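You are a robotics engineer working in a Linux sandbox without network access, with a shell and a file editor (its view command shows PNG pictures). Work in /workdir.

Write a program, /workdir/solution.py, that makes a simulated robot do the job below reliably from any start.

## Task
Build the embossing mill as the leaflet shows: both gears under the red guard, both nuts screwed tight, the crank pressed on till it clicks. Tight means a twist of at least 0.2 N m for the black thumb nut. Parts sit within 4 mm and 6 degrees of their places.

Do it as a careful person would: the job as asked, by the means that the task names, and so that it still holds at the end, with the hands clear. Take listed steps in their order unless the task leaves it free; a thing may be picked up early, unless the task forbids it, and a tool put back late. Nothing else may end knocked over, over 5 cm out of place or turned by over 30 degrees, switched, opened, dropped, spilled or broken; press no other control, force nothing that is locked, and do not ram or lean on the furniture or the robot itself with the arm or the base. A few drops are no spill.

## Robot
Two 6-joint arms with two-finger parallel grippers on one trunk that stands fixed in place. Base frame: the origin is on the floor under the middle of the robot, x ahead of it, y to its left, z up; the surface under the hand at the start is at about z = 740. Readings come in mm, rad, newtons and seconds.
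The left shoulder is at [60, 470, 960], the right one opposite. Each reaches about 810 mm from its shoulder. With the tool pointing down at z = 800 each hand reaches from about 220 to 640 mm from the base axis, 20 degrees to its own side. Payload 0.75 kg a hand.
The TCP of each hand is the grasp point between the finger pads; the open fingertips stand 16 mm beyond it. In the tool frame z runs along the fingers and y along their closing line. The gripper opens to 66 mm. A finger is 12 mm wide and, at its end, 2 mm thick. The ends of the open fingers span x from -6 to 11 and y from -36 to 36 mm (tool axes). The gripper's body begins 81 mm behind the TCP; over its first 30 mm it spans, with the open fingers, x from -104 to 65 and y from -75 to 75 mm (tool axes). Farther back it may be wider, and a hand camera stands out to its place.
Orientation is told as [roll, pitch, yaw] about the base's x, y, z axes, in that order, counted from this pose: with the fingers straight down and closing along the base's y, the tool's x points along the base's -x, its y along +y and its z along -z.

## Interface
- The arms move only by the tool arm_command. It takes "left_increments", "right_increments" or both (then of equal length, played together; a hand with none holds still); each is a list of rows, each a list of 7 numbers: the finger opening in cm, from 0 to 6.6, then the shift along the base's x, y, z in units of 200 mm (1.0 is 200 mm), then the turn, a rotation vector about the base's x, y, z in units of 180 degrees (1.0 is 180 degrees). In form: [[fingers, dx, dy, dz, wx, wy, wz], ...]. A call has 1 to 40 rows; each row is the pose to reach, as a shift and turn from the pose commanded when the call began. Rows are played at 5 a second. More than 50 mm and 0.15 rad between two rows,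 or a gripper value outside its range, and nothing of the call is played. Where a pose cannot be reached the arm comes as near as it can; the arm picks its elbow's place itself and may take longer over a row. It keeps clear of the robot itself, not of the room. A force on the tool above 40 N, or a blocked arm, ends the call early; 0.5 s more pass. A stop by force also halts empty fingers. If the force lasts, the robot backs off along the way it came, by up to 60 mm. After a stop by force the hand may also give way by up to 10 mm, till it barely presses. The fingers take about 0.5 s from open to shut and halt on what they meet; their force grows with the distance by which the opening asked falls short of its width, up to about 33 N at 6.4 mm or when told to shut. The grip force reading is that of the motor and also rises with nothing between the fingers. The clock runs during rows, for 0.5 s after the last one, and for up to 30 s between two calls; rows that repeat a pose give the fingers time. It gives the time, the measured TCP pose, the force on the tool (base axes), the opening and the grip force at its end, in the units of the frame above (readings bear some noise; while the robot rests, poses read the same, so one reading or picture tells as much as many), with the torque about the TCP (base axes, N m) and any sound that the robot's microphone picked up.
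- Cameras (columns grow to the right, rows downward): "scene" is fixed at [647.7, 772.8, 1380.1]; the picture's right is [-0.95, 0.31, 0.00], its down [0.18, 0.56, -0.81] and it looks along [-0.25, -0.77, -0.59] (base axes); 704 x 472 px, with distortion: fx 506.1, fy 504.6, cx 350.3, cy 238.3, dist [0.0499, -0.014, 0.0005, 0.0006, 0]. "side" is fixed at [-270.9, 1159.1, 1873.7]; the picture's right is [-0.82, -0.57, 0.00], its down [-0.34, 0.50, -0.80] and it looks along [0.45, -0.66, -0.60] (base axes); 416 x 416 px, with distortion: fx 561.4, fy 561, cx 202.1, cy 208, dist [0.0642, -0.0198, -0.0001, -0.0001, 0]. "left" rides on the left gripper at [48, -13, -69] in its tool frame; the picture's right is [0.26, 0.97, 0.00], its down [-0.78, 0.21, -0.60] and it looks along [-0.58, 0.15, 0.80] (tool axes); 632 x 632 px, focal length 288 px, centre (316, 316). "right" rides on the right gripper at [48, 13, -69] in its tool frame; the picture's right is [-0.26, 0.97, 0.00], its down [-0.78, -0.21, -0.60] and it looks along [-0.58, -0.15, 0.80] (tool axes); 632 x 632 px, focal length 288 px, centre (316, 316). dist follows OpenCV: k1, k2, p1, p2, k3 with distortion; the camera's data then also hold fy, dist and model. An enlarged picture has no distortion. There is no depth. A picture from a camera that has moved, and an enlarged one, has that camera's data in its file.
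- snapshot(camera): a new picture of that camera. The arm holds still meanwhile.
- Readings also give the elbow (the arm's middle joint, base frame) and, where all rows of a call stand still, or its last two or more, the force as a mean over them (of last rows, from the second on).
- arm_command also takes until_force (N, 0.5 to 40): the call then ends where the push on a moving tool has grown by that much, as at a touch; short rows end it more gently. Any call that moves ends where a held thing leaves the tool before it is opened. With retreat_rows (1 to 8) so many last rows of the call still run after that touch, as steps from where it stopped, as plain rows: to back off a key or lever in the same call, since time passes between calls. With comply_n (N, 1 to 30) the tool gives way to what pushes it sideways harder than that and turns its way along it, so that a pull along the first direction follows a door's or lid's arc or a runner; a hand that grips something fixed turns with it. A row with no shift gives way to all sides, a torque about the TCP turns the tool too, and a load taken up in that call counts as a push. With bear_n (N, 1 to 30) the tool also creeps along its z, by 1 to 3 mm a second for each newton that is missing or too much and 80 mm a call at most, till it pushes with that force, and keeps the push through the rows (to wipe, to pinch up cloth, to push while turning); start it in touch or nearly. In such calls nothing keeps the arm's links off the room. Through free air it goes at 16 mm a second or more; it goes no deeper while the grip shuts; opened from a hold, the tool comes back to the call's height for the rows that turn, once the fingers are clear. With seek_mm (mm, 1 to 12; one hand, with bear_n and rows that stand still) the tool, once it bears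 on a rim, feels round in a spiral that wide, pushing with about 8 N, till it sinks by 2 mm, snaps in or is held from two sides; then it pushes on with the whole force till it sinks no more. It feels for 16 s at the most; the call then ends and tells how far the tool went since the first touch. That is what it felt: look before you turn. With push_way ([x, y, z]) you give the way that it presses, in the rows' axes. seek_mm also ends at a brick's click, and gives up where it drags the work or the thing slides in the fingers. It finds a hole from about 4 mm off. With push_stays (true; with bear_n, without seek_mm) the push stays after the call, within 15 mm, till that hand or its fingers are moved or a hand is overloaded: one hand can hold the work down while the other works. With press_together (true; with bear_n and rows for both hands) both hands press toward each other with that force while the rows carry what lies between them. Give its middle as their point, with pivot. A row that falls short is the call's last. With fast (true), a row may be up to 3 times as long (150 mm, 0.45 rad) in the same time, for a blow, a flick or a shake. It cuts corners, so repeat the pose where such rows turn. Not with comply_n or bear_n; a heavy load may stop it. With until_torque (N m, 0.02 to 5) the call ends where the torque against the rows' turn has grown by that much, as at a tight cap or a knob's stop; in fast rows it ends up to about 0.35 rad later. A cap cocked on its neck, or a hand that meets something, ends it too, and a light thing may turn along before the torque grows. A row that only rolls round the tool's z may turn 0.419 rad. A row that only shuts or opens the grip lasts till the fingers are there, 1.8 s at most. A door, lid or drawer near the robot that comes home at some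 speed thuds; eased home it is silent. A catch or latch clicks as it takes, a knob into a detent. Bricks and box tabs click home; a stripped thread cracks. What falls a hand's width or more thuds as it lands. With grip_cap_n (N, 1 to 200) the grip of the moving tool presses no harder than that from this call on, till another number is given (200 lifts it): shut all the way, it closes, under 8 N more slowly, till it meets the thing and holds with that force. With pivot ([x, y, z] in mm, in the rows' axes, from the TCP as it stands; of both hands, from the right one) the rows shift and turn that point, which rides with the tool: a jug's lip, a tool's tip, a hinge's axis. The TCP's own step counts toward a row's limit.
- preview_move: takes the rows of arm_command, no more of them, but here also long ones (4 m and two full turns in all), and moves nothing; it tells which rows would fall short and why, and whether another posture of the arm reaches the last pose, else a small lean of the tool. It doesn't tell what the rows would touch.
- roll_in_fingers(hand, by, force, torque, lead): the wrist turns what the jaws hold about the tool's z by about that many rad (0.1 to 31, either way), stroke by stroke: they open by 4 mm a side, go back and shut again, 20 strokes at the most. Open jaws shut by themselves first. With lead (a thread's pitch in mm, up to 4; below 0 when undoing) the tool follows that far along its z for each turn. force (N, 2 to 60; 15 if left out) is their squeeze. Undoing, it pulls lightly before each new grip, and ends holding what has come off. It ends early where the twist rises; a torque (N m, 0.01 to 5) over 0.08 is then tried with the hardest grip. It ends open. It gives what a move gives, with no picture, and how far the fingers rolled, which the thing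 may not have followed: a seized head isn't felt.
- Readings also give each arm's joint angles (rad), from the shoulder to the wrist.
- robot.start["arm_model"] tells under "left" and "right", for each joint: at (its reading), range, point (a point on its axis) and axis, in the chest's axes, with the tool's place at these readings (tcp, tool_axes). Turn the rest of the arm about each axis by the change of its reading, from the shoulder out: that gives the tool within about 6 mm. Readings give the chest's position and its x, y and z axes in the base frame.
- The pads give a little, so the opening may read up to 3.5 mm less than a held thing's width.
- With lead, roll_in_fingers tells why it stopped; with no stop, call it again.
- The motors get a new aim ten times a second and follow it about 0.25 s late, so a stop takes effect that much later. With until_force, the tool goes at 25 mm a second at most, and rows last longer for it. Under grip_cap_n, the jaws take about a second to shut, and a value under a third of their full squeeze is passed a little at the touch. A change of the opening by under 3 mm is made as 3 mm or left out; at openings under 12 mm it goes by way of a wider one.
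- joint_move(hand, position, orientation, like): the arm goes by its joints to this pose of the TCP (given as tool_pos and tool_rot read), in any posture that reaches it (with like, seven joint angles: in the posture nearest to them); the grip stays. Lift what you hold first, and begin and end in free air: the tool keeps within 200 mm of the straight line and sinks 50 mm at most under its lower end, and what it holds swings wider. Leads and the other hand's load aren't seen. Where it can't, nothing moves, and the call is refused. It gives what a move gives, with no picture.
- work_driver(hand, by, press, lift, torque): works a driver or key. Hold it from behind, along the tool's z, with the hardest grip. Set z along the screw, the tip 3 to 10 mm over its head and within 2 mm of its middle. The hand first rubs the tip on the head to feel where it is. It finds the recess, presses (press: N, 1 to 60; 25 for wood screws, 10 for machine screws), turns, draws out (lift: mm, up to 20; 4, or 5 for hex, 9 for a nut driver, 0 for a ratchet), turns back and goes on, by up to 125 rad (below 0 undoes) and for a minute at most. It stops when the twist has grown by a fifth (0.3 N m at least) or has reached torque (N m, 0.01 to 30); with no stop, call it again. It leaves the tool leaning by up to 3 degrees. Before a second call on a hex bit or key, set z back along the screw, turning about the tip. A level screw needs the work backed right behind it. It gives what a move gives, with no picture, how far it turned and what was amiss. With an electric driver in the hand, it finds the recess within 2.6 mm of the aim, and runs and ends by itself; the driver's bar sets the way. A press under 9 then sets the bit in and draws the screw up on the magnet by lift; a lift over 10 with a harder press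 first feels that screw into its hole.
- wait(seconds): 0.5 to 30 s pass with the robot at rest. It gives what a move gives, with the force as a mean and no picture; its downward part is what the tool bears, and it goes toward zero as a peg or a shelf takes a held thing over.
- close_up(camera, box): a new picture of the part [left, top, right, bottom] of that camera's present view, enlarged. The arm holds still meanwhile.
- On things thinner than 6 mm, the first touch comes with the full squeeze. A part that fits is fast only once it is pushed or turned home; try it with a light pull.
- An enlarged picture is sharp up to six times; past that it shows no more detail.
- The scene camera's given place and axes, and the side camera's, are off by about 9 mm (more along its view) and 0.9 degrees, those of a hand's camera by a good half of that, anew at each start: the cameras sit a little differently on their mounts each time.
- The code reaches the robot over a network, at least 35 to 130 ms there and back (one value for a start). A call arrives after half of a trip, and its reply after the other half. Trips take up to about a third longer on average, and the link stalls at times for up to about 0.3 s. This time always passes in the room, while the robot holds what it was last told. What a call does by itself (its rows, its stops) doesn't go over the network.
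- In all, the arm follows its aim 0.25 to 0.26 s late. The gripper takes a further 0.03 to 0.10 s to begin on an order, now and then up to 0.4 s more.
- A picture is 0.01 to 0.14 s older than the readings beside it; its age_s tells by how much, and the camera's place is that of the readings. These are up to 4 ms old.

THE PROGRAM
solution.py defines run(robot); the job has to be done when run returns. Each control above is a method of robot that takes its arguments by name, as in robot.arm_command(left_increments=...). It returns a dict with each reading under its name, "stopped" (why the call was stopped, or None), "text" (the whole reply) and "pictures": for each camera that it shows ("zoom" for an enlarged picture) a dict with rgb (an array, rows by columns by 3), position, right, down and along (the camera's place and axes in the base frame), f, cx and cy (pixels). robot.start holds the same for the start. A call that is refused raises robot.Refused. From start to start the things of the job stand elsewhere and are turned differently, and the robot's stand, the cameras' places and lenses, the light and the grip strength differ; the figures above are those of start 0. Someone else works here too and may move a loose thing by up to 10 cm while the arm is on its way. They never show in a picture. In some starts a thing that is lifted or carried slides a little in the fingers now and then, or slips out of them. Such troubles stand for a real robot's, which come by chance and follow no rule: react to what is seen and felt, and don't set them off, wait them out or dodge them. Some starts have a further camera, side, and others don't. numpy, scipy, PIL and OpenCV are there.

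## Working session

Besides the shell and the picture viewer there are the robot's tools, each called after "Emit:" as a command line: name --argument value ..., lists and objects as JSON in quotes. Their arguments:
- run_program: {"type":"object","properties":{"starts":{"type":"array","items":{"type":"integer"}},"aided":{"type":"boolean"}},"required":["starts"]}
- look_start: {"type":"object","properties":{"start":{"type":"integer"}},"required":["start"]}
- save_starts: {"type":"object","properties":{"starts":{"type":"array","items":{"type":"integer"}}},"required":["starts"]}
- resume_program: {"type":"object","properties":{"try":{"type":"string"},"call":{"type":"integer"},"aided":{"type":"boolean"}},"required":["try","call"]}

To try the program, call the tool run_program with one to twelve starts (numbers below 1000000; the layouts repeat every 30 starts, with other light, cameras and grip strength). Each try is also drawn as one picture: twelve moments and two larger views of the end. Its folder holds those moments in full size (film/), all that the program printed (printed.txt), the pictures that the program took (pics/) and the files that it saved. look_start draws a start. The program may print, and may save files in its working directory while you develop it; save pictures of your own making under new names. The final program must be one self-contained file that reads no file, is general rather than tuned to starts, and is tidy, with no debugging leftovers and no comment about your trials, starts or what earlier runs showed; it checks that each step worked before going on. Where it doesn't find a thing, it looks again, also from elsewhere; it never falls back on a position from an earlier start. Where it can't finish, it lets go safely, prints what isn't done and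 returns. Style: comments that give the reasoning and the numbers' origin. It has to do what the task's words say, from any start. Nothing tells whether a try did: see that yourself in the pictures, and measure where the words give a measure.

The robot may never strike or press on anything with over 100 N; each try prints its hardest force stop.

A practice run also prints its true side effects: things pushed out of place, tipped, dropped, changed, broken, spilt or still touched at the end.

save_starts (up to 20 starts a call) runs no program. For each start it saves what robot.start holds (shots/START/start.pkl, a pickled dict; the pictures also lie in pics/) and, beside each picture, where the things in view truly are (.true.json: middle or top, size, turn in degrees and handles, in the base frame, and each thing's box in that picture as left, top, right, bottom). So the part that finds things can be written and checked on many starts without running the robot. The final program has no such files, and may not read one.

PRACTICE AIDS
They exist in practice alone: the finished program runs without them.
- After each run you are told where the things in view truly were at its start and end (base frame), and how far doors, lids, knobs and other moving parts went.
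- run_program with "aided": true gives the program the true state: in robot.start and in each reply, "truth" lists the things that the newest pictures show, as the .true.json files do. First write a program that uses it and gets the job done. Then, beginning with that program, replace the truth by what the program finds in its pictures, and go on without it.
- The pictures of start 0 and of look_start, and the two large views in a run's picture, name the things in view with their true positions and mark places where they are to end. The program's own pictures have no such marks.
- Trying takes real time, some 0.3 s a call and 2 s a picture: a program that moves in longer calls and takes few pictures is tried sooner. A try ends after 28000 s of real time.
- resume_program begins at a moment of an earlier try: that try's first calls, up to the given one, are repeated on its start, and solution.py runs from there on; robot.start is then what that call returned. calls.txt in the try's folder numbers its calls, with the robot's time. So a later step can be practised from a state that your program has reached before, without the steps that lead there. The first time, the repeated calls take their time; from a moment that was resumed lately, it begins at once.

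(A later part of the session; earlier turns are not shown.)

```bash
cd /workdir; wc -l src/*.py; ls runs | tail -30; df -h /workdir | tail -1
```

```text
   109 src/a_geometry.py
   156 src/b_shapes.py
   103 src/c_models.py
   168 src/d_vision.py
   230 src/e_arm.py
   131 src/f_calibration.py
   186 src/g_kinds.py
   127 src/h_room.py
   186 src/i_planning.py
   104 src/j_seeing.py
    84 src/j_topview.py
    94 src/k_dragging.py
    88 src/k_shoving.py
   157 src/k_survey.py
   347 src/l_hands.py
   159 src/m_fitting.py
   133 src/n_fastening.py
   368 src/o_job.py
  2930 total
031_start102
032_start123
032_start124
032_start125
032_start126
032_start130
032_start131
032_start132
032_start140
032_start143
033_start126
033_start130
033_start131
033_start132
034_start153
034_start154
034_start156
034_start161
034_start162
034_start169
035_start180
035_start182
035_start183
035_start184
035_start188
035_start190
035_start191
035_start192
035_start200
035_start205
/dev/vda        252G  5.5G   76G   7% /
```

```bash
cd /workdir; cat src/m_fitting.py src/o_job.py
```

```text
# ----------------------------------------------------------------------------------------
# Fitting a held part. One picture shows both the part and the mill, so their relative pose is
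# known to about 0.2 mm. The arm itself lands within 1 to 2 mm; what is left of that is taken
# up by the parts' chamfers or by feeling round.
# ----------------------------------------------------------------------------------------

class Fitting:
    """Heights count from the seat, against the way in which the part goes in."""

    def __init__(self, hands, arm, seat, goal):
        self.hands, self.arm, self.seat, self.goal = hands, arm, seat, goal
        self.thing = arm.held
        self.part, self.height = shifted(goal, seat.outset), seat.rise + 25
        hands.travel(arm, hands.base.T @ self.part @ inv(arm.hold))
        self.outset = arm.q
        hands.see_held(arm)
        hands.check_base(arm)
        self.mill = hands.base.T        # as this hand's readings have it just here
        last = self.tool(shifted(goal, seat.way * seat.early))
        note('room', strain(arm, last[None])[0], hand_clearance(last, arm.gap, hands.others(self.thing)))
        if strain(arm, last[None])[0] == np.inf or hand_clearance(last, arm.gap, hands.others(self.thing)) < -4:
            raise Setback('it sits too badly in the fingers')

    def tool(self, part):
        return self.mill @ part @ inv(self.arm.hold)

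    def move(self, parts):
        """Takes the part through these poses in the mill."""
        return self.arm.follow(self.arm.solve(np.array([self.tool(part) for part in parts])))

    def go(self, *heights):
        return self.move([shifted(self.goal, self.seat.way * h) for h in heights])

    def measure(self, tag=''):
        """Sees where the part is in the mill. Gives its height."""
        hands, arm, seat, B = self.hands, self.arm, self.seat, self.hands.base.T
        shape = self.thing.shape
        front = shape.corners[shape.corners @ seat.way < shape.low @ seat.way + 20]
        entry = apply(B @ shifted(self.goal, seat.way * seat.rise), front)
        view = close_view(arm, np.vstack([entry, apply(arm.tool() @ arm.hold, shape.corners)]), 18)
        if not hands.see_held(arm, view):
            raise Setback('it does not show in the fingers')
        lever = carry(B[:3, 3] - entry.mean(0))
        fit = refine(hands.base.shape, B, lever @ spread(1.2, 0.25) @ lever.T, view.camera(), view,
                     hands.in_the_way(view, hands.base))
        note('local', fit.score, fit.count, apply(fit.T @ inv(B), entry.mean(0)) - entry.mean(0), show=(view, hands.base.shape, inv(view.camera()) @ fit.T))
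        if fit.score < 0.42:
            hands.check_base(arm)
        self.mill = fit.T if fit.score > 0.42 else hands.base.T
        self.part = inv(self.mill) @ arm.tool() @ arm.hold
        off = change(self.goal, self.part)
        self.height = off[:3] @ seat.way
        self.aside = off[:3] - self.height * seat.way
        note('  ' + tag, self.aside, 'over entry', self.height - seat.rise, 'left', self.height, off[3:] / DEG, arm.force)
        return self.height

    def feel(self):
        """Bears lightly on the rim and feels round for the opening."""
        arm = self.arm
        rows = [[arm.opening / 10, 0, 0, 0, 0, 0, 0]] * 2
        arm.read(arm.robot.arm_command(**{arm.name + '_increments': rows}, bear_n=4, seek_mm=2,
                                       push_way=list(-self.mill[:3, :3] @ self.seat.way)))
        arm.rest()

    def hover(self):
        """Steps anew, from just outside the rim, till the part is lined up."""
        rim = self.seat.rise
        for tries in range(8):
            first = np.clip(self.height + 1.5, rim + 5, rim + 15)
            self.go(first, *np.linspace(first, rim + 3.5, 4))
            aimed = self.arm.solve(self.tool(shifted(self.goal, self.seat.way * (rim + 3.5))))
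            if self.measure('HOVER') > rim + 0.5:
                self.arm.retrim(aimed)
                if abs(self.aside).max() < self.seat.play * (1 + tries / 6):
                    return

    def enter(self, depth):
        """Gets the part `depth` past the rim at which it first can touch."""
        rim = self.seat.rise
        for tries in range(6):
            self.hover()
            self.go(*np.arange(self.height - 1.5, rim - depth - 3, -1.5), rim - depth - 3)
            if self.measure('DOWN') < rim - depth:
                return
            if tries % 2 and self.seat.kind.name != 'nut':      # feeling round would cock a nut on its thread
                self.feel()
                if self.measure('FELT') < rim - depth:
                    return
        raise Setback('it does not go in')

    def tip_in(self):
        """The sockets have sharp rims and only 0.3 mm of play. So the part is leaned till one
        corner of its foot hangs 4 mm lower than the next, that corner is dipped in and drawn into
        the socket's own, and the part is stood up as it sinks. This forgives 3 mm each way."""
        arm, seat, hands = self.arm, self.seat, self.hands

        def cost(side):
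            T = self.tool(seat.leaning(side) @ self.goal)
            return strain(arm, T[None])[0] + crowding(hand_clearance(T, arm.gap, hands.others(self.thing)))

        def leaned(share, inward, height):
            return shifted(seat.leaning(side, share, inward, height) @ self.goal, offset * swing)

        side = min(seat.sides, key=cost)
        note('side', side, cost(side), cost(-side))
        # Pictures tell least well how far the part has swung between the fingers, so later
        # tries aim to one side and the other.
        swing = unit(np.cross((self.goal @ inv(arm.hold))[:3, 1], UP))
        corner = seat.T[:3, 3] + np.r_[seat.foot, 0] * (seat.outward + side)
        for offset in (0, 0, 3, -3, 0, 5, -5):
            for tries in range(5):
                start, end = self.part, leaned(1, 4, 10)
                self.move([nudge(start, change(start, end) * t + np.r_[UP * 12 * t * (1 - t), 0, 0, 0]) for t in np.arange(1, 7) / 6]
                          + [leaned(1, 4, h) for h in (7, 5)])
                aimed = arm.solve(self.tool(leaned(1, 4, 5)))
                self.measure('LEANED')
                miss = apply(self.part @ inv(self.goal), corner) - apply(leaned(1, 4, 5) @ inv(self.goal), corner)
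                note('     corner', offset, miss, (arm.q - aimed) * 1000)
                arm.retrim(aimed)
                if abs(miss[:2]).max() < 1.6 + 0.2 * tries:
                    break
            self.move([leaned(*step) for step in (
                (1, 4, 3), (1, 4, 1), (1, 4, -1), (1, 4, -3), (1, 3, -3.5), (1, 1, -4), (1, -1.5, -4), (1, -4, -4.5),
                (1, -4, -5), (0.8, -4, -5.5), (0.6, -3, -6.5), (0.45, -2, -7.5), (0.3, -1, -8))])
            if self.measure('TIPPED') < seat.rise - 3:
                self.move([leaned(*step) for step in ((0.2, 0, -9), (0.1, 0, -11), (0, 0, -12), (0, 0, -13.5))])
                self.measure('STOOD')
                return
        raise Setback('it does not go in')

    def lower(self, height):
        """Slides it on, a little farther than `height`, since the arm is soft."""
        for tries in range(3):
            if tries == 2 and self.height > height + 4:
                self.feel()
                self.measure('FELT')
            if self.height > height + 1.5:
                self.go(*np.linspace(self.height, height - 2, int((self.height - height) / 6) + 3)[1:])
                self.measure('LOWERED')
        if self.height > height + 6:
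            raise Setback('it sticks on its way in')

    def insert(self):
        name = self.seat.kind.name
        if name == 'nut':
            return self.enter(1.5)      # as far as the stud's tapered end lets it go without turning
        if self.seat.foot:
            self.tip_in()
        else:
            self.enter(4.5)             # resting on a chamfer, it can be nearly 4 mm down
        if name in ('steel', 'brass'):
            self.lower(22)              # the drum is lined up anew before it sinks between the bearings
        return self.lower(self.seat.early)

    def back_out(self):
        """Straight out, as far as the arm can follow, and then to where the fitting began."""
        arm, mm = self.arm, max(self.seat.rise + 12 - self.height, 0)
        out = arm.line(shifted(arm.tool(), self.mill[:3, :3] @ self.seat.way * mm), 8.0)
        arm.follow(np.vstack([out[~np.isnan(out).any(1)], self.outset]))
# ----------------------------------------------------------------------------------------
# The job: look round, slide the base into reach, then follow the leaflet step by step.
# ----------------------------------------------------------------------------------------

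# For the left hand, mirrored for the right: x, y, z, the lean outward and the turn. Between
# them they show each point of that side of the table twice, clear of the fingers.
LOOKOUTS = ((300, 140, 1040, 0.5, 1.6), (480, 220, 1100, 0.5, 1.6), (480, 380, 1100, 0.0, -1.2), (300, 300, 1100, 0.0, -0.4))
# What is kept free round the mill, in its frame: room for the hands, and more at the crank's end.
WORK_SPACE = Shape([box((-110, 150), (-100, 100), (0, 8))], (), 20.0)


class Job(Hands):
    def __init__(self, robot):
        super().__init__(robot)
        self.seats = leaflet()
        self.base.lost = True
        self.workplace = None
        self.pulls = 0
        self.clues = []             # where parts were lost
        self.shaken = False         # a setback has left the busy hand wherever it was

    def keep_free(self):
        """The work space, and the straight way to it for as long as the base stands elsewhere."""
        here = self.calibration.place
        on_the_way = [here + np.r_[self.workplace[:2] - here[:2], 0] * t for t in np.linspace(0, 1, 5)]
        return ([Thing(WORK_SPACE, self.calibration.base(self.workplace))]
                + [Thing(self.base.shape, self.calibration.base(place)) for place in on_the_way])

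    # --- finding things ---

    def lookouts(self, arms):
        """Takes the cameras over the whole table, and yields the arm at each stop."""
        for arm in arms:
            for x, y, z, lean, turn in LOOKOUTS:
                x, y = np.add((x, -arm.sign * y), self.chance.uniform(-10, 10, 2))
                heading = np.arctan2(y - arm.shoulder[1], x - arm.shoulder[0])
                arm.opening = FULL_GAP
                self.travel(arm, pose((x, y, z), rot_z(heading) @ rot_y(-lean) @ rot_z(-arm.sign * turn - heading) @ DOWN))
                yield arm

    def find_base(self):
        known = self.base in self.things
        nearby = self.tour(self.base.centre(), 280, 2 * known)
        for arm in itertools.chain(nearby, self.lookouts(self.arms)):
            if known and self.see_base(arm, 0.5):
                break
            middle = TopView(whole_view(arm)).base_middle(self.loose_parts())
            if middle is not None:
                self.calibration.restart(middle)
                self.place_mill()
                if self.see_base(arm, 0.5):
                    break
        else:
            raise Setback('the base is not to be seen')
        self.base.lost = False
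        self.things = self.others(self.base) + [self.base]

    def calibrate(self):
        """Three different views of the base bring each arm's error from 20 mm down to about 2."""
        for arm in sorted(self.arms, key=lambda arm: arm is not self.busy):
            if sum(self.see_base(arm) for _ in self.tour(self.base.centre(), 270, 3, [arm])) < 2:
                self.base.lost = True
                raise Setback('the base is not where it was')
        return True

    def missing(self):
        names = [thing.kind.name for thing in self.things if thing.kind]
        wanted = [seat.kind.name for seat in self.seats]
        return {name: wanted.count(name) - names.count(name) for name in wanted}

    def search(self):
        """Looks for the parts whose place isn't known: where they were lost, all over the table,
        and then closely at whatever is still in doubt."""
        survey = Survey(self.things, self.missing())
        clues, self.clues = self.clues, []
        stops = [self.tour(np.r_[clue[:2], MAT_Z], 260, 3) for clue in clues]
        stops.append(self.lookouts(sorted(self.arms, key=lambda arm: arm is not self.busy)))
        stops.append(arm for point in itertools.islice(iter(survey.puzzle, None), 5) for arm in self.tour(np.array(point), 230, 2))
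        for arm in itertools.chain(*stops):
            survey.add(whole_view(arm))
            if len(survey.tops) > 1:
                survey.identify()
            note('SURVEY', len(survey.spots), len(survey.findings), [kind.name for kind in survey.open_kinds()], survey=survey)
            if not survey.open_kinds():
                break
        note('FOUND', *[f'\n      {f.kind.name} {f.centre()} up {f.T[2, :3] * 10} {np.array(f.scores) * 100}' for f in survey.result()])
        self.things += [Thing(found.shape, found.T, found.kind, found.cov + spread(1.5, 0.5)) for found in survey.result()]
        return survey

    def look_round(self):
        survey = self.search()
        fixtures = survey.fixtures(self.things)
        self.things += fixtures
        self.workplace = choose_workplace(fixtures, self.loose_parts())
        note('FIXTURES', *[f.corners()[:4, :2].ravel() for f in fixtures], self.workplace)
        return True

    # --- setbacks ---

    def free_hand(self):
        """After a setback: puts down what is still held, and takes the hand out of the way."""
        arm = self.busy
        if arm:
            arm.resistance = np.zeros(3)
            arm.rest()
        if arm and arm.held and arm.gap > EMPTY_GAP:
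            self.set_aside(arm, self.keep_free())
        elif arm:
            if arm.held:
                self.clues.append(apply(arm.tool(), (0, 0, TIP_Z)))
                self.things, arm.held = self.others(arm.held), None
            if arm.opening == 0:
                arm.grip(min(arm.gap + 12, FULL_GAP))
            if arm.tool()[2, 3] < TABLE_Z + 170:
                self.withdraw(arm)
        self.shaken = False

    def take_stock(self):
        if self.shaken:
            self.free_hand()
        if self.base.lost:
            self.find_base()
        for thing in [thing for thing in self.things if thing.lost]:
            self.clues.append(thing.centre())
            self.things.remove(thing)
        if self.clues:
            self.search()

    def persist(self, action, tries):
        """Repeats an action till it tells that it is done, putting things right after each setback."""
        reason = 'it takes too many moves'
        for _ in range(tries):
            try:
                self.take_stock()
                if action():
                    return
            except (Setback, self.robot.Refused) as setback:
                note('SETBACK', setback, trace=True)
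                reason, self.shaken = str(setback), True
        raise Setback(reason)

    # --- sliding the base ---

    def clear_away(self, parts):
        """Takes the first of these parts that can be moved to a free spot. False if none can."""
        for part in parts:
            step = plan(self.arms, part, None, self.base.T, self.things, self.keep_free())
            if step:
                note('CLEAR', part.kind.name, step.cost, step.arm.name, step.goal[:3, 3])
                self.pick(step.arm, part, step.grip)
                self.put_down(step.arm, step.goal)
                return True
        return False

    def slide_base(self):
        """One pull, or one part out of the way. True once the base stands well enough."""
        crowd = self.neighbours(Thing(self.base.shape, self.calibration.base(self.workplace)), ELBOW_ROOM)
        if self.clear_away(crowd + [other for part in crowd for other in self.neighbours(part, 40)]):
            return False
        left = misplacement(self.calibration.place, self.workplace)
        note('PLACE', self.calibration.place * (1, 1, 1 / DEG), left)
        if left < 35 + 3 * self.pulls:
            return True
        series = plan_pulls(self.calibration.place, self.workplace, self.arms, Ground(self.others(self.base)), self.stalled)
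        note('SERIES', series[:1])
        if not series or series[0][0] > 45:
            if self.clear_away([part for area in self.keep_free()[1:] for part in self.neighbours(area, 35)]):
                return False
        self.pulls += 1
        if not any(self.pull(pin, step, count) for _, pin, step, count in series):
            raise Setback('the base cannot be pulled into reach')
        return False

    # --- the leaflet's steps ---

    def choose_step(self, seat, parts):
        """(step, part): the cheapest next move toward filling a seat, which may be to clear away
        a part that is in the fingers' way or, failing all else, a shove."""
        def offer(step, part, more=0.0):
            options.extend([(step.cost + more, step, part)] if step else [])

        def cheapest():
            return min((cost for cost, _, _ in options), default=np.inf)

        options, keep_free = [], self.keep_free()
        for part in parts:
            offer(plan(self.arms, part, seat, self.base.T, self.things, keep_free), part)
        for part in parts if cheapest() > 2 * REGRIP + 1 else ():
            hindrances = self.hindrances(part)
            for other in dict.fromkeys(hindrances + self.neighbours(part, 50)):
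                first = plan(self.arms, other, None, self.base.T, self.things, keep_free)
                then = first and plan(self.arms, part, seat, self.base.T, self.others(other), keep_free)
                offer(first, other, 1 + then.cost if then else 12 if other in hindrances else 80)
        for part in parts if cheapest() > 10 else ():
            shove, unhindered = plan_shove(self.arms, part, self.things), plan_shove(self.arms, part, self.fixed_things())
            shoved = shove and Thing(part.shape, shifted(part.T, shove.move), part.kind)
            then = shove and plan(self.arms, shoved, seat, self.base.T, self.others(part), keep_free)
            offer(shove, part, min(then.cost, 20) if then else 20)
            for other in self.loose_parts():
                if unhindered and other is not part and unhindered.meets(part, other):
                    offer(plan(self.arms, other, None, self.base.T, self.things, keep_free), other, 15)
        if not options:
            for part in parts:
                part.lost = True
            raise Setback('no grip reaches the part')
        return min(options, key=lambda option: option[0])[1:]

    def sits(self, arm, seat, thing):
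        """Whether a part is in its seat, by one picture; None if it doesn't show there."""
        goal, way = self.base.T @ thing.fitted, self.base.T[:3, :3] @ seat.way
        thing.T, thing.cov = goal, spread(0.5, 1)
        thing.cov[:3, :3] += np.outer(way, way) * (2 + seat.early / 2) ** 2
        swings = seat.kind.name == 'crank'      # round the roller, and a little on it
        thing.cov[3:, 3:] += np.outer(way, way) * (15 * DEG * swings) ** 2
        if self.see(arm, thing, 4) is None:
            return None
        seen = inv(self.base.T) @ thing.T
        off = seen[:3, 3] - seat.T[:3, 3]
        along = np.clip(off @ seat.way, *seat.run)
        note('SITS', off, seat.kind.angle(seat.T, seen) / DEG)
        # Three quarters of the 4 mm and 6 degrees that are allowed; the rest is for measuring.
        if norm(off - along * seat.way) > 3 or seat.kind.angle(seat.T, seen) > (4.5 + 4 * swings) * DEG:
            return False
        thing.fitted = pose(seat.T[:3, 3] + along * seat.way, seen[:3, :3] if swings else thing.fitted[:3, :3])
        return True

    def check_seat(self, seat):
        """Looks, from elsewhere too if need be, whether a part sits. If not, it is loose again."""
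        thing, seen = seat.thing, []
        for arm in itertools.chain([self.busy], self.tour(thing.centre(), 190, 3)):
            self.check_base(arm)
            verdict = self.sits(arm, seat, thing)
            if verdict:
                return self.place_mill()
            seen += [] if verdict is None else [thing.T]
            if len(seen) == 2:
                break
        seat.thing, seat.done, thing.fitted, thing.lost = None, False, None, not seen
        thing.T = seen[-1] if seen else thing.T
        raise Setback('it does not sit in its place')

    def fit(self, arm, seat, goal):
        thing = arm.held
        for each in self.arms:
            each.clicks = 0
        fitting = Fitting(self, arm, seat, goal)
        try:
            fitting.insert()
        except Setback as setback:
            note('FIT', setback)
            if arm.gap > EMPTY_GAP:     # if it has slipped out instead, it may have fallen into place
                fitting.back_out()
                raise
        seat.thing, thing.fitted = thing, goal
        if seat.kind.name == 'nut' and arm.gap > EMPTY_GAP:
            arm.held = None
            return self.screw(arm, seat, fitting.height, True)
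        if any(seat.run):
            thing.fitted = shifted(seat.T, seat.way * np.clip(fitting.height, *seat.run))
        self.let_go(arm)
        self.withdraw(arm, 30 + seat.rise)
        self.place_mill()
        self.check_seat(seat)
        seat.done = not any(seat.run)

    def screw(self, arm, seat, left, gripped):
        Screwing(self, arm, seat, left).screw(gripped)
        self.withdraw(arm)
        self.check_seat(seat)
        seat.done = True

    def fasten(self, seat):
        """For a part that is in place but not yet fast, or not yet checked."""
        if seat.kind.name == 'crank':
            press_crank(self, seat)
            seat.thing.fitted = pose(seat.T[:3, 3] - 5 * seat.way, seat.thing.fitted[:3, :3])
            self.park()
            next(self.tour(seat.thing.centre(), 190, 1), None)
        self.check_seat(seat)
        if seat.kind.name == 'nut':
            above = by_the_tips(seat.thing.centre() + 30 * UP, DOWN)
            arm = min(self.arms, key=lambda arm: strain(arm, above[None])[0])
            arm.opening = NUT_OPENING
            self.travel(arm, above)
            self.check_base(arm)
            arm.settle(shifted(above, -30 * UP), 2.5)
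            self.screw(arm, seat, seat.thing.fitted[2, 3] - seat.T[2, 3], False)
        seat.done = True

    def bring(self, seat, parts):
        """One move toward having one of these parts in the seat."""
        step, part = self.choose_step(seat, parts)
        note('PLAN', part.kind.name, step.cost, step.arm.name, getattr(step, 'final', 'SHOVE'), part.centre(), step.move if isinstance(step, Shove) else step.goal[:3, 3])
        if isinstance(step, Shove):
            return self.shove(part, step)
        self.pick(step.arm, part, step.grip)
        return self.fit(step.arm, seat, step.goal) if step.final else self.put_down(step.arm, step.goal)

    def fill(self, seat):
        """One move toward having this step of the leaflet done. True once it is."""
        parts = [part for part in self.loose_parts() if part.kind is seat.kind]
        if seat.thing:
            self.fasten(seat)
        elif misplacement(self.calibration.place, self.workplace) > 100 + 3 * self.pulls:
            self.slide_base()
        elif parts:
            self.bring(seat, parts)
        else:
            self.search()
            raise Setback('the part was not found')
        return seat.done

    def inspect(self):
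        """A last look at the outer parts, which later steps may have knocked."""
        unseen = [seat for seat in self.seats if seat.kind.name in ('plate', 'nut', 'guard', 'table', 'crank')]
        for arm in self.tour(self.base.centre(), 230, 3):
            self.check_base(arm)
            unseen = [seat for seat in unseen if not self.sits(arm, seat, seat.thing)]
            self.place_mill()
            if not unseen:
                break
        for seat in unseen:
            seat.done = False
        return True

    def build(self):
        for arm in self.arms:
            find_mount(arm, View(arm, self.robot.start['pictures'][arm.name]))
            if arm.tool()[1, 3] > SHELF[1] - 50:        # up and back first, to pass the shelf
                arm.swing([raised(arm.q, 0.3)])
            arm.jump(self.parking(arm))
        self.persist(self.calibrate, 4)
        self.persist(self.look_round, 3)
        checkpoint(self, 'surveyed')
        self.persist(self.slide_base, 40)
        checkpoint(self, 'dragged')
        self.assemble()

    def assemble(self):
        for inspected in (False, True):
            for seat in self.seats:
                if not seat.done:
                    self.persist(lambda: self.fill(seat), 14)
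                    checkpoint(self, seat.kind.name)
            if not inspected:
                self.persist(self.inspect, 3)

    def leave(self):
        """Lets go of what is still held, and takes the hands clear."""
        for _ in range(3):
            try:
                if self.shaken:
                    self.free_hand()
                return self.park()
            except (Setback, self.robot.Refused):
                self.shaken = True


def run(robot):
    job = Job(robot)
    try:
        job.build()
        print('The embossing mill is built.')
    except (Setback, robot.Refused) as setback:
        undone = ', '.join(seat.kind.name for seat in job.seats if not seat.done)
        print(f'Stopped, because {setback}. Not done: {undone}.')
    finally:
        job.leave()
```

```bash
cd /workdir; cat src/l_hands.py
```

```text
# ----------------------------------------------------------------------------------------
# Getting about, looking, picking up and putting down.
# ----------------------------------------------------------------------------------------

EMPTY_GAP = 4.0     # shut fingers read less than this; the thinnest grip reads 6


class Hands:
    def __init__(self, robot):
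        self.robot = robot
        self.arms = [Arm(robot, 'left'), Arm(robot, 'right')]
        self.calibration = Calibration(self.arms)
        self.base = Thing(SHAPES['base'], self.calibration.base(), KINDS['base'])
        self.things = []
        self.busy = None            # the arm that is not parked
        self.stalled = []           # steps in which pulls of the base were stopped of late
        self.chance = np.random.default_rng(1)

    def others(self, thing):
        return [other for other in self.things if other is not thing]

    def loose_parts(self):
        return [thing for thing in self.others(self.base) if thing.kind and thing.fitted is None]

    def fixed_things(self):
        return [thing for thing in self.things if thing not in self.loose_parts()]

    def neighbours(self, thing, mm):
        """The loose parts that come this near to a thing, nearest first."""
        ground = Ground([thing])
        gaps = [(ground.room(other.corners()).min(), other) for other in self.loose_parts() if other is not thing]
        return [other for gap, other in sorted(gaps, key=lambda pair: pair[0]) if gap < mm]

    def hindrances(self, part):
        """The loose parts that are in the way of the grip that would be best without them."""
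        loose, fixed = [other for other in self.loose_parts() if other is not part], self.fixed_things()
        costs = np.min([pick_costs(arm, part, fixed) for arm in self.arms], 0)
        T, width = grounded(part, fixed) @ part.kind.grips[costs.argmin()], part.kind.widths[costs.argmin()]
        return [other for other in loose if costs.min() < np.inf and best_opening(T, width, [other]) > best_opening(T, width, [])]

    def parking(self, arm):
        """High over its own side, out of the other arm's way."""
        return arm.inverse(pose((330, -400 * arm.sign, 1080), DOWN))

    def park(self):
        if self.busy:
            if self.busy.adrift:
                self.busy.rest()
            self.busy.swing(route(self.busy, self.parking(self.busy), self.things), fast=not self.busy.held)
            self.busy = None

    def travel(self, arm, T):
        if self.busy is not arm:
            self.park()
            arm.jump(self.parking(arm))     # a stop of either hand resets both commands
        if arm.adrift:
            arm.rest()
        self.busy = arm
        goal = arm.solve(T)
        if np.isnan(goal).any():
            raise Setback('it is out of reach')
        stopped = arm.swing(route(arm, goal, self.things), fast=not arm.held)
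        note('travel', change(arm.tool(), T)[:3], (arm.q - goal) * 1000, stopped or '')
        if stopped or abs(arm.q - goal).max() > 0.1:
            raise Setback('the arm was stopped on its way')
        arm.retrim(goal)

    # --- looking ---

    def viewpoint(self, point, distance, arms, earlier):
        """(arm, tool pose) for looking at a point, unlike the `earlier` poses. None if there is none."""
        options = []
        for arm in arms:
            heading = np.arctan2(*(point - arm.shoulder)[1::-1])
            for tilt, side, roll, far in itertools.product((0, 0.25, 0.5, 0.75), (-0.8, 0, 0.8), (-1.5, 0, 1.5), (1, 1.3, 1.7)):
                R = rot_z(heading + side) @ rot_y(-tilt) @ rot_z(roll) @ DOWN
                # Seen nearly along the tool's axis, a thing shows clear of the fingers.
                way = R @ unit((-0.1, 0, 1))
                T = pose(point - way * distance * far - R @ arm.mount[:3, 3], R)
                cost = 3 * (far - 1) + 3 * abs(np.arccos(-way[2]) - 0.5) + 0.3 * abs(roll) + 0.5 * (arm is not self.busy)
                cost += sum(15 * max(R[:, 2] @ E[:3, 2] - 0.85, 0) + 2 * np.exp((R * E[:3, :3]).sum() - 3) for E in earlier)
                options.append((cost + 0.3 * self.chance.random() + 0.5 * strain(arm, T[None])[0], arm, T))
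        for cost, arm, T in sorted(options, key=lambda option: option[0]):
            eye = apply(T, arm.mount[:3, 3])
            sight = np.linspace(eye, point + 60 * unit(eye - point), 30)
            if (cost < np.inf and hand_clearance(T, FULL_GAP, self.things) > 15
                    and clearance(sight, np.zeros(30), self.things) > 6):
                return arm, T
        return None

    def tour(self, point, distance, count, arms=None):
        """Takes a camera to different viewpoints of a point, and yields the arm at each."""
        earlier = []
        for _ in range(count):
            choice = self.viewpoint(point, distance, arms or self.arms, earlier)
            if choice:
                arm, T = choice
                earlier.append(T)
                arm.opening = FULL_GAP
                self.travel(arm, T)
                yield arm

    def in_the_way(self, view, thing):
        if view.arm.held:
            view.arm.held.T = view.arm.tool(view.q) @ view.arm.hold
        return screens(view, thing, self.things)

    def place_mill(self):
        self.base.T = self.calibration.base()
        for thing in self.things:
            if thing.fitted is not None:
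                thing.T = self.base.T @ thing.fitted

    def see_base(self, arm, least=0.42):
        view = close_view(arm, self.base.corners(), 20)
        fit = self.calibration.fit_base(view, self.in_the_way(view, self.base))
        note('base', round(fit.score, 2), fit.count, show=(view, self.base.shape, fit.T))
        if fit.score < least or fit.count < 40:
            return False
        surprise = self.calibration.surprise(view, fit)
        if surprise > 35:       # the base has moved, unless the fit is a poor one
            note('   SURPRISE', surprise, fit.score)
            if fit.score < 0.53:
                return False
            self.calibration.loosen(15, 8)
        self.calibration.learn(view, fit)
        self.place_mill()
        return True

    def check_base(self, arm):
        if not self.see_base(arm):
            self.base.lost = True
            raise Setback('the base is not where it was')

    def see(self, arm, thing, slide, least=None):
        """Looks at a thing that should be about where it was. Gives how far off it is, or None."""
        view = close_view(arm, thing.corners(), slide + 8)
        cov = thing.cov + spread(0.4 * slide, 0.5 * slide)
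        fit = refine(thing.shape, thing.T, cov, view.camera(), view, self.in_the_way(view, thing), slide)
        note('see', thing.kind.name, round(fit.score, 2), fit.count, change(thing.T, fit.T)[:3], change(thing.T, fit.T)[3:] / DEG, fit.T[:3, 3],
             show=(view, thing.shape, inv(view.camera()) @ fit.T))
        if fit.score < (least or thing.kind.least) or fit.count * thing.shape.step < 2.5 * thing.shape.radius:
            return None
        moved = thing.kind.apart(thing.T, fit.T)
        thing.T, thing.cov = fit.T, fit.cov
        return moved

    def see_held(self, arm, view=None):
        """Measures how the part sits in the fingers. It is sought ever farther from where it sat
        till it shows about as well as it did before. False if it isn't seen."""
        thing = arm.held
        if arm.gap < EMPTY_GAP:
            raise Setback('it slipped out of the fingers')
        view = view or close_view(arm, apply(arm.tool() @ arm.hold, thing.shape.corners), 12)
        # Between the fingers it can slide and swing, but hardly go sideways.
        pinch = carry(arm.hold[:3, 3] - (TIP_X, 0, TIP_Z - 2))
        best = None
        for slide, doubt, margin in ((0, 1, 0.0), (3, 1, 0.03), (10, 3, 0.08)):
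            cov = pinch @ spread((2 * doubt, 0.4, 2 * doubt), (1.5, 5 * doubt, 1.5)) @ pinch.T
            fit = refine(thing.shape, arm.hold, cov, arm.mount, view, self.in_the_way(view, thing), slide)
            # A jump has to fit clearly better, and not just by showing fewer edges.
            if not best or (fit.score > best.score + margin and (fit.score - 0.15) * fit.count > (best.score - 0.15) * best.count):
                best = fit
            if best.score > max(thing.kind.least + 0.05, arm.hold_score - 0.1):
                break
        note('held', round(best.score, 2), slide, change(arm.hold, best.T)[:3], change(arm.hold, best.T)[3:] / DEG, arm.gap,
             show=(view, thing.shape, inv(arm.mount) @ best.T))
        if best.score < thing.kind.least:
            return False
        arm.hold, arm.hold_score = best.T, best.score
        return True

    # --- gripping ---

    def approach(self, arm, thing, g):
        """Brings the open hand to a little before the grip."""
        others = self.others(thing)
        T = grounded(thing, others) @ thing.kind.grips[g]
        arm.opening = best_opening(T, thing.kind.widths[g], others)[1]
        for back in (75, 50, BACK_OFF):
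            start = backed(T, back)
            if np.isfinite(strain(arm, start[None])[0]) and all(
                    hand_clearance(backed(T, b), arm.opening, others) > 3 for b in np.arange(back, BACK_OFF, -15)):
                break
        self.travel(arm, start)

    def check_place(self, arm, thing, slide, limit):
        moved = self.see(arm, thing, slide)
        thing.lost = moved is None
        if thing.lost or moved > limit:
            raise Setback('it is not where it was')

    def close_on(self, arm, thing, g):
        width = thing.kind.widths[g]
        arm.settle(thing.T @ thing.kind.grips[g], 2.5)
        arm.grip(0)
        note('gap', arm.gap, width)
        if not width - 4.5 < arm.gap < width + 3.5:
            raise Setback('the fingers did not close on it')

    def pick(self, arm, thing, g):
        G, others = thing.kind.grips[g], self.others(thing)
        thing.failed.append((thing.T @ G)[:3, :3])      # till it has been let go where it should
        self.approach(arm, thing, g)
        self.check_place(arm, thing, 8, 18)
        for other in self.neighbours(thing, 35):
            self.see(arm, other, 5, other.kind.clear)
        cost, arm.opening = best_opening(grounded(thing, others) @ G, thing.kind.widths[g], others)
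        if cost == np.inf or strain(arm, (thing.T @ G)[None])[0] == np.inf:
            raise Setback('there is no room for the fingers')
        arm.follow(arm.line(backed(thing.T @ G, 16)))
        self.check_place(arm, thing, 3, 6)
        self.close_on(arm, thing, g)
        # Shutting centres the part and squares it to the fingers; the rest of the miss stays.
        miss = change(inv(G), inv(arm.tool()) @ thing.T)
        arm.held, arm.hold, arm.hold_score = thing, nudge(inv(G), miss * (1, 0, 1, 0, 1, 0)), 0.9
        thing.origin = thing.T
        in_mill = Ground([self.base]).room(thing.centre()) == 0
        lift = max(40, in_mill * (TABLE_Z + STUD_TOP + 10 - thing.corners()[:, 2].min()))
        arm.follow(arm.line(shifted(arm.tool(), UP * lift)))
        if not self.see_held(arm):
            raise Setback('it does not show in the fingers')

    def withdraw(self, arm, mm=45.0):
        """Draws the open hand back along its fingers, or as much of that as it can."""
        for way in (backed(arm.tool(), mm), shifted(arm.tool(), UP * mm)):
            path = arm.line(way)
            if not np.isnan(path).any():
                return arm.follow(path, hold=0)
        return arm.swing([raised(arm.q, mm / 500)])

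    def let_go(self, arm, spare=7.0):
        thing, arm.held = arm.held, None
        thing.T, thing.cov = arm.tool() @ arm.hold, spread(2, 4)
        arm.grip(min(arm.gap + spare, FULL_GAP))

    def put_down(self, arm, place):
        thing = arm.held
        self.travel(arm, shifted(place, UP * 35) @ inv(arm.hold))
        self.see_held(arm)
        arm.follow(arm.line(shifted(place, UP * 8) @ inv(arm.hold)), hold=0)
        arm.follow(arm.line(shifted(place, -UP * 1.5) @ inv(arm.hold), 3.0))
        self.let_go(arm, 10)
        self.withdraw(arm)
        thing.failed = []
        self.check_place(arm, thing, 5, np.inf)

    def set_aside(self, arm, keep_free):
        """Puts down what the hand holds: on a free spot if that suits the grip, else where it was."""
        thing, others = arm.held, self.others(arm.held)
        places = lying_places(thing.kind, free_spots(self.arms, others + keep_free, thing.shape.radius))
        tools = np.reshape(places, (-1, 4, 4)) @ inv(arm.hold)
        costs = lifting(arm, tools)
        fitting = (places[k] for k in np.argsort(costs) if costs[k] < np.inf and hand_clearance(tools[k], arm.gap + 10, others) > 0)
        self.put_down(arm, next(fitting, thing.origin))

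    def find_again(self, thing, slide):
        """Looks at a thing from a good viewpoint, or from two if need be."""
        thing.lost = all(self.see(arm, thing, slide) is None for arm in self.tour(thing.centre(), 240, 2))
        if thing.lost:
            raise Setback('it is not where it was')

    def shove(self, thing, shove):
        arm, before = shove.arm, thing.centre()
        self.find_again(thing, 8)
        if norm(thing.centre() - before) > 8:
            return
        start = shifted(shove.start, thing.centre() - before)
        self.travel(arm, shifted(start, UP * 45))
        arm.grip(0)
        arm.settle(shifted(start, UP * 6), 3)
        arm.resistance = UP * SHOVE_N
        arm.follow(arm.line(start, 3.0))
        note('pressed', change(start, arm.tool())[:3], arm.force)
        arm.resistance = SHOVE_N * (UP - 0.4 * unit(shove.move))
        arm.follow(arm.line(shifted(start, shove.move), 4.0, start))
        arm.resistance = np.zeros(3)
        note('shoved', shove.move, change(start, arm.tool())[:3], arm.force)
        thing.T, thing.cov = shifted(thing.T, change(start, arm.tool())[:3] * (1, 1, 0)), spread((5, 5, 2), (3, 3, 8))
        arm.follow(arm.line(shifted(arm.tool(), UP * 45)))
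        self.find_again(thing, 15)

    # --- sliding the base ---

    def pull(self, pin, step, count):
        """Makes one pull, or as much of it as a hand can follow. False if none can begin it."""
        kind, others = self.base.kind, self.others(self.base)
        near = np.flatnonzero(abs(apply_each(kind.grips, (TIP_X, 0, TIP_Z))[:, 0] - pin[0]) < 5)
        pins = apply_each(kind.grips[near], (TIP_X, 0, TIP_Z))[:, :2]
        places = [np.tile(self.calibration.place, (len(near), 1))]
        for _ in range(count):
            places.append(dragged(places[-1], pins, step))
        tools = np.array([[self.calibration.base(p) for p in row] for row in places]) @ kind.grips[near]
        options = []
        for arm in self.arms:
            costs = strain(arm, tools) + 2 * (1.3 - np.nan_to_num(arm.solve(tools)[..., 2])).clip(0, None)
            costs[0] += strain(arm, lifted(tools[0], -50 * tools[0, :, :3, 2]))
            costs[1:][abs(np.diff(arm.solve(tools)[..., 5], axis=0)) > 1] = np.inf
            costs = np.maximum.accumulate(costs)
            # Pushing away from the shoulder meets the most friction in the joints.
            costs += max(unit(step) @ unit(tools[0, 0, :2, 3] - arm.shoulder[:2]), 0) + 0.4 * arm.stalls
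            for k, n in enumerate(np.isfinite(costs).sum(0) - 1):
                if n >= min(count, 3):
                    options.append((costs[n, k] + kind.costs[near[k]] + 0.4 * (count - n), arm, k, n))
        for _, arm, k, n in sorted(options, key=lambda option: option[0]):
            if min(hand_clearance(T, 60, others) for T in tools[:n + 1:2, k]) > 4:
                break
        else:
            return False
        g = near[k]
        note('pull', arm.name, pin, step, count, n, kind.widths[g], np.arccos(-tools[0, k, 2, 2]) / DEG)
        arm.opening = min(kind.widths[g] + 16, FULL_GAP)
        start = next(T for T in (backed(tools[0, k], mm) for mm in (85, 70, 50)) if np.isfinite(strain(arm, T[None])[0]))
        self.travel(arm, start)
        self.check_base(arm)
        arm.follow(arm.line(backed(self.base.T @ kind.grips[g], 10)), hold=0)
        self.close_on(arm, self.base, g)
        for first in range(0, n, 5):
            places = [self.calibration.place]
            for _ in range(int(min(5, n - first) * norm(step) / DRAG_ROW_MM)):
                places.append(dragged(places[-1], pins[k], unit(step) * DRAG_ROW_MM))
            path = arm.solve(np.array([self.calibration.base(p) for p in places[1:]]) @ kind.grips[g])
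            if np.isnan(path).any() or abs(path[:, 5] - arm.q[5]).max() > 1:
                break
            # On the way out the shoulder's friction reads as an upward force, which lifting cancels.
            lift = 5 + 4 * unit(step) @ unit(arm.tool()[:2, 3] - arm.shoulder[:2])
            arm.resistance = -np.r_[DRAG_N * unit(step), lift]
            stopped = arm.follow(path, hold=1, ease=4)
            T = arm.tool() @ inv(kind.grips[g])
            note('  pulled', change(arm.tool(), arm.tool(path[-1]))[:3], arm.force, arm.gap, places[-1] * (1, 1, 1 / DEG), stopped or '')
            self.calibration.place = np.r_[T[:2, 3], places[-1][2] + wrap(np.arctan2(T[1, 0], T[0, 0]) - places[-1][2])]
            self.calibration.loosen(*((10, 8) if stopped else (4, 4)))
            self.place_mill()
            arm.stalls += bool(stopped)
            self.stalled = self.stalled + [step] if stopped else self.stalled[1:]
            if not self.see_base(arm) or stopped or arm.gap < kind.widths[g] - 4:
                break
            note('    crept', change(arm.tool(), self.base.T @ kind.grips[g])[:3])
            if norm(change(arm.tool(), self.base.T @ kind.grips[g])[:3]) > 6:       # the fingers creep off the post
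                break
        arm.resistance = np.zeros(3)
        arm.follow([arm.q], hold=0)
        arm.grip(min(kind.widths[g] + 16, FULL_GAP))
        self.withdraw(arm, 80)
        self.calibration.loosen(2, 2)
        self.check_base(arm)
        return True
```

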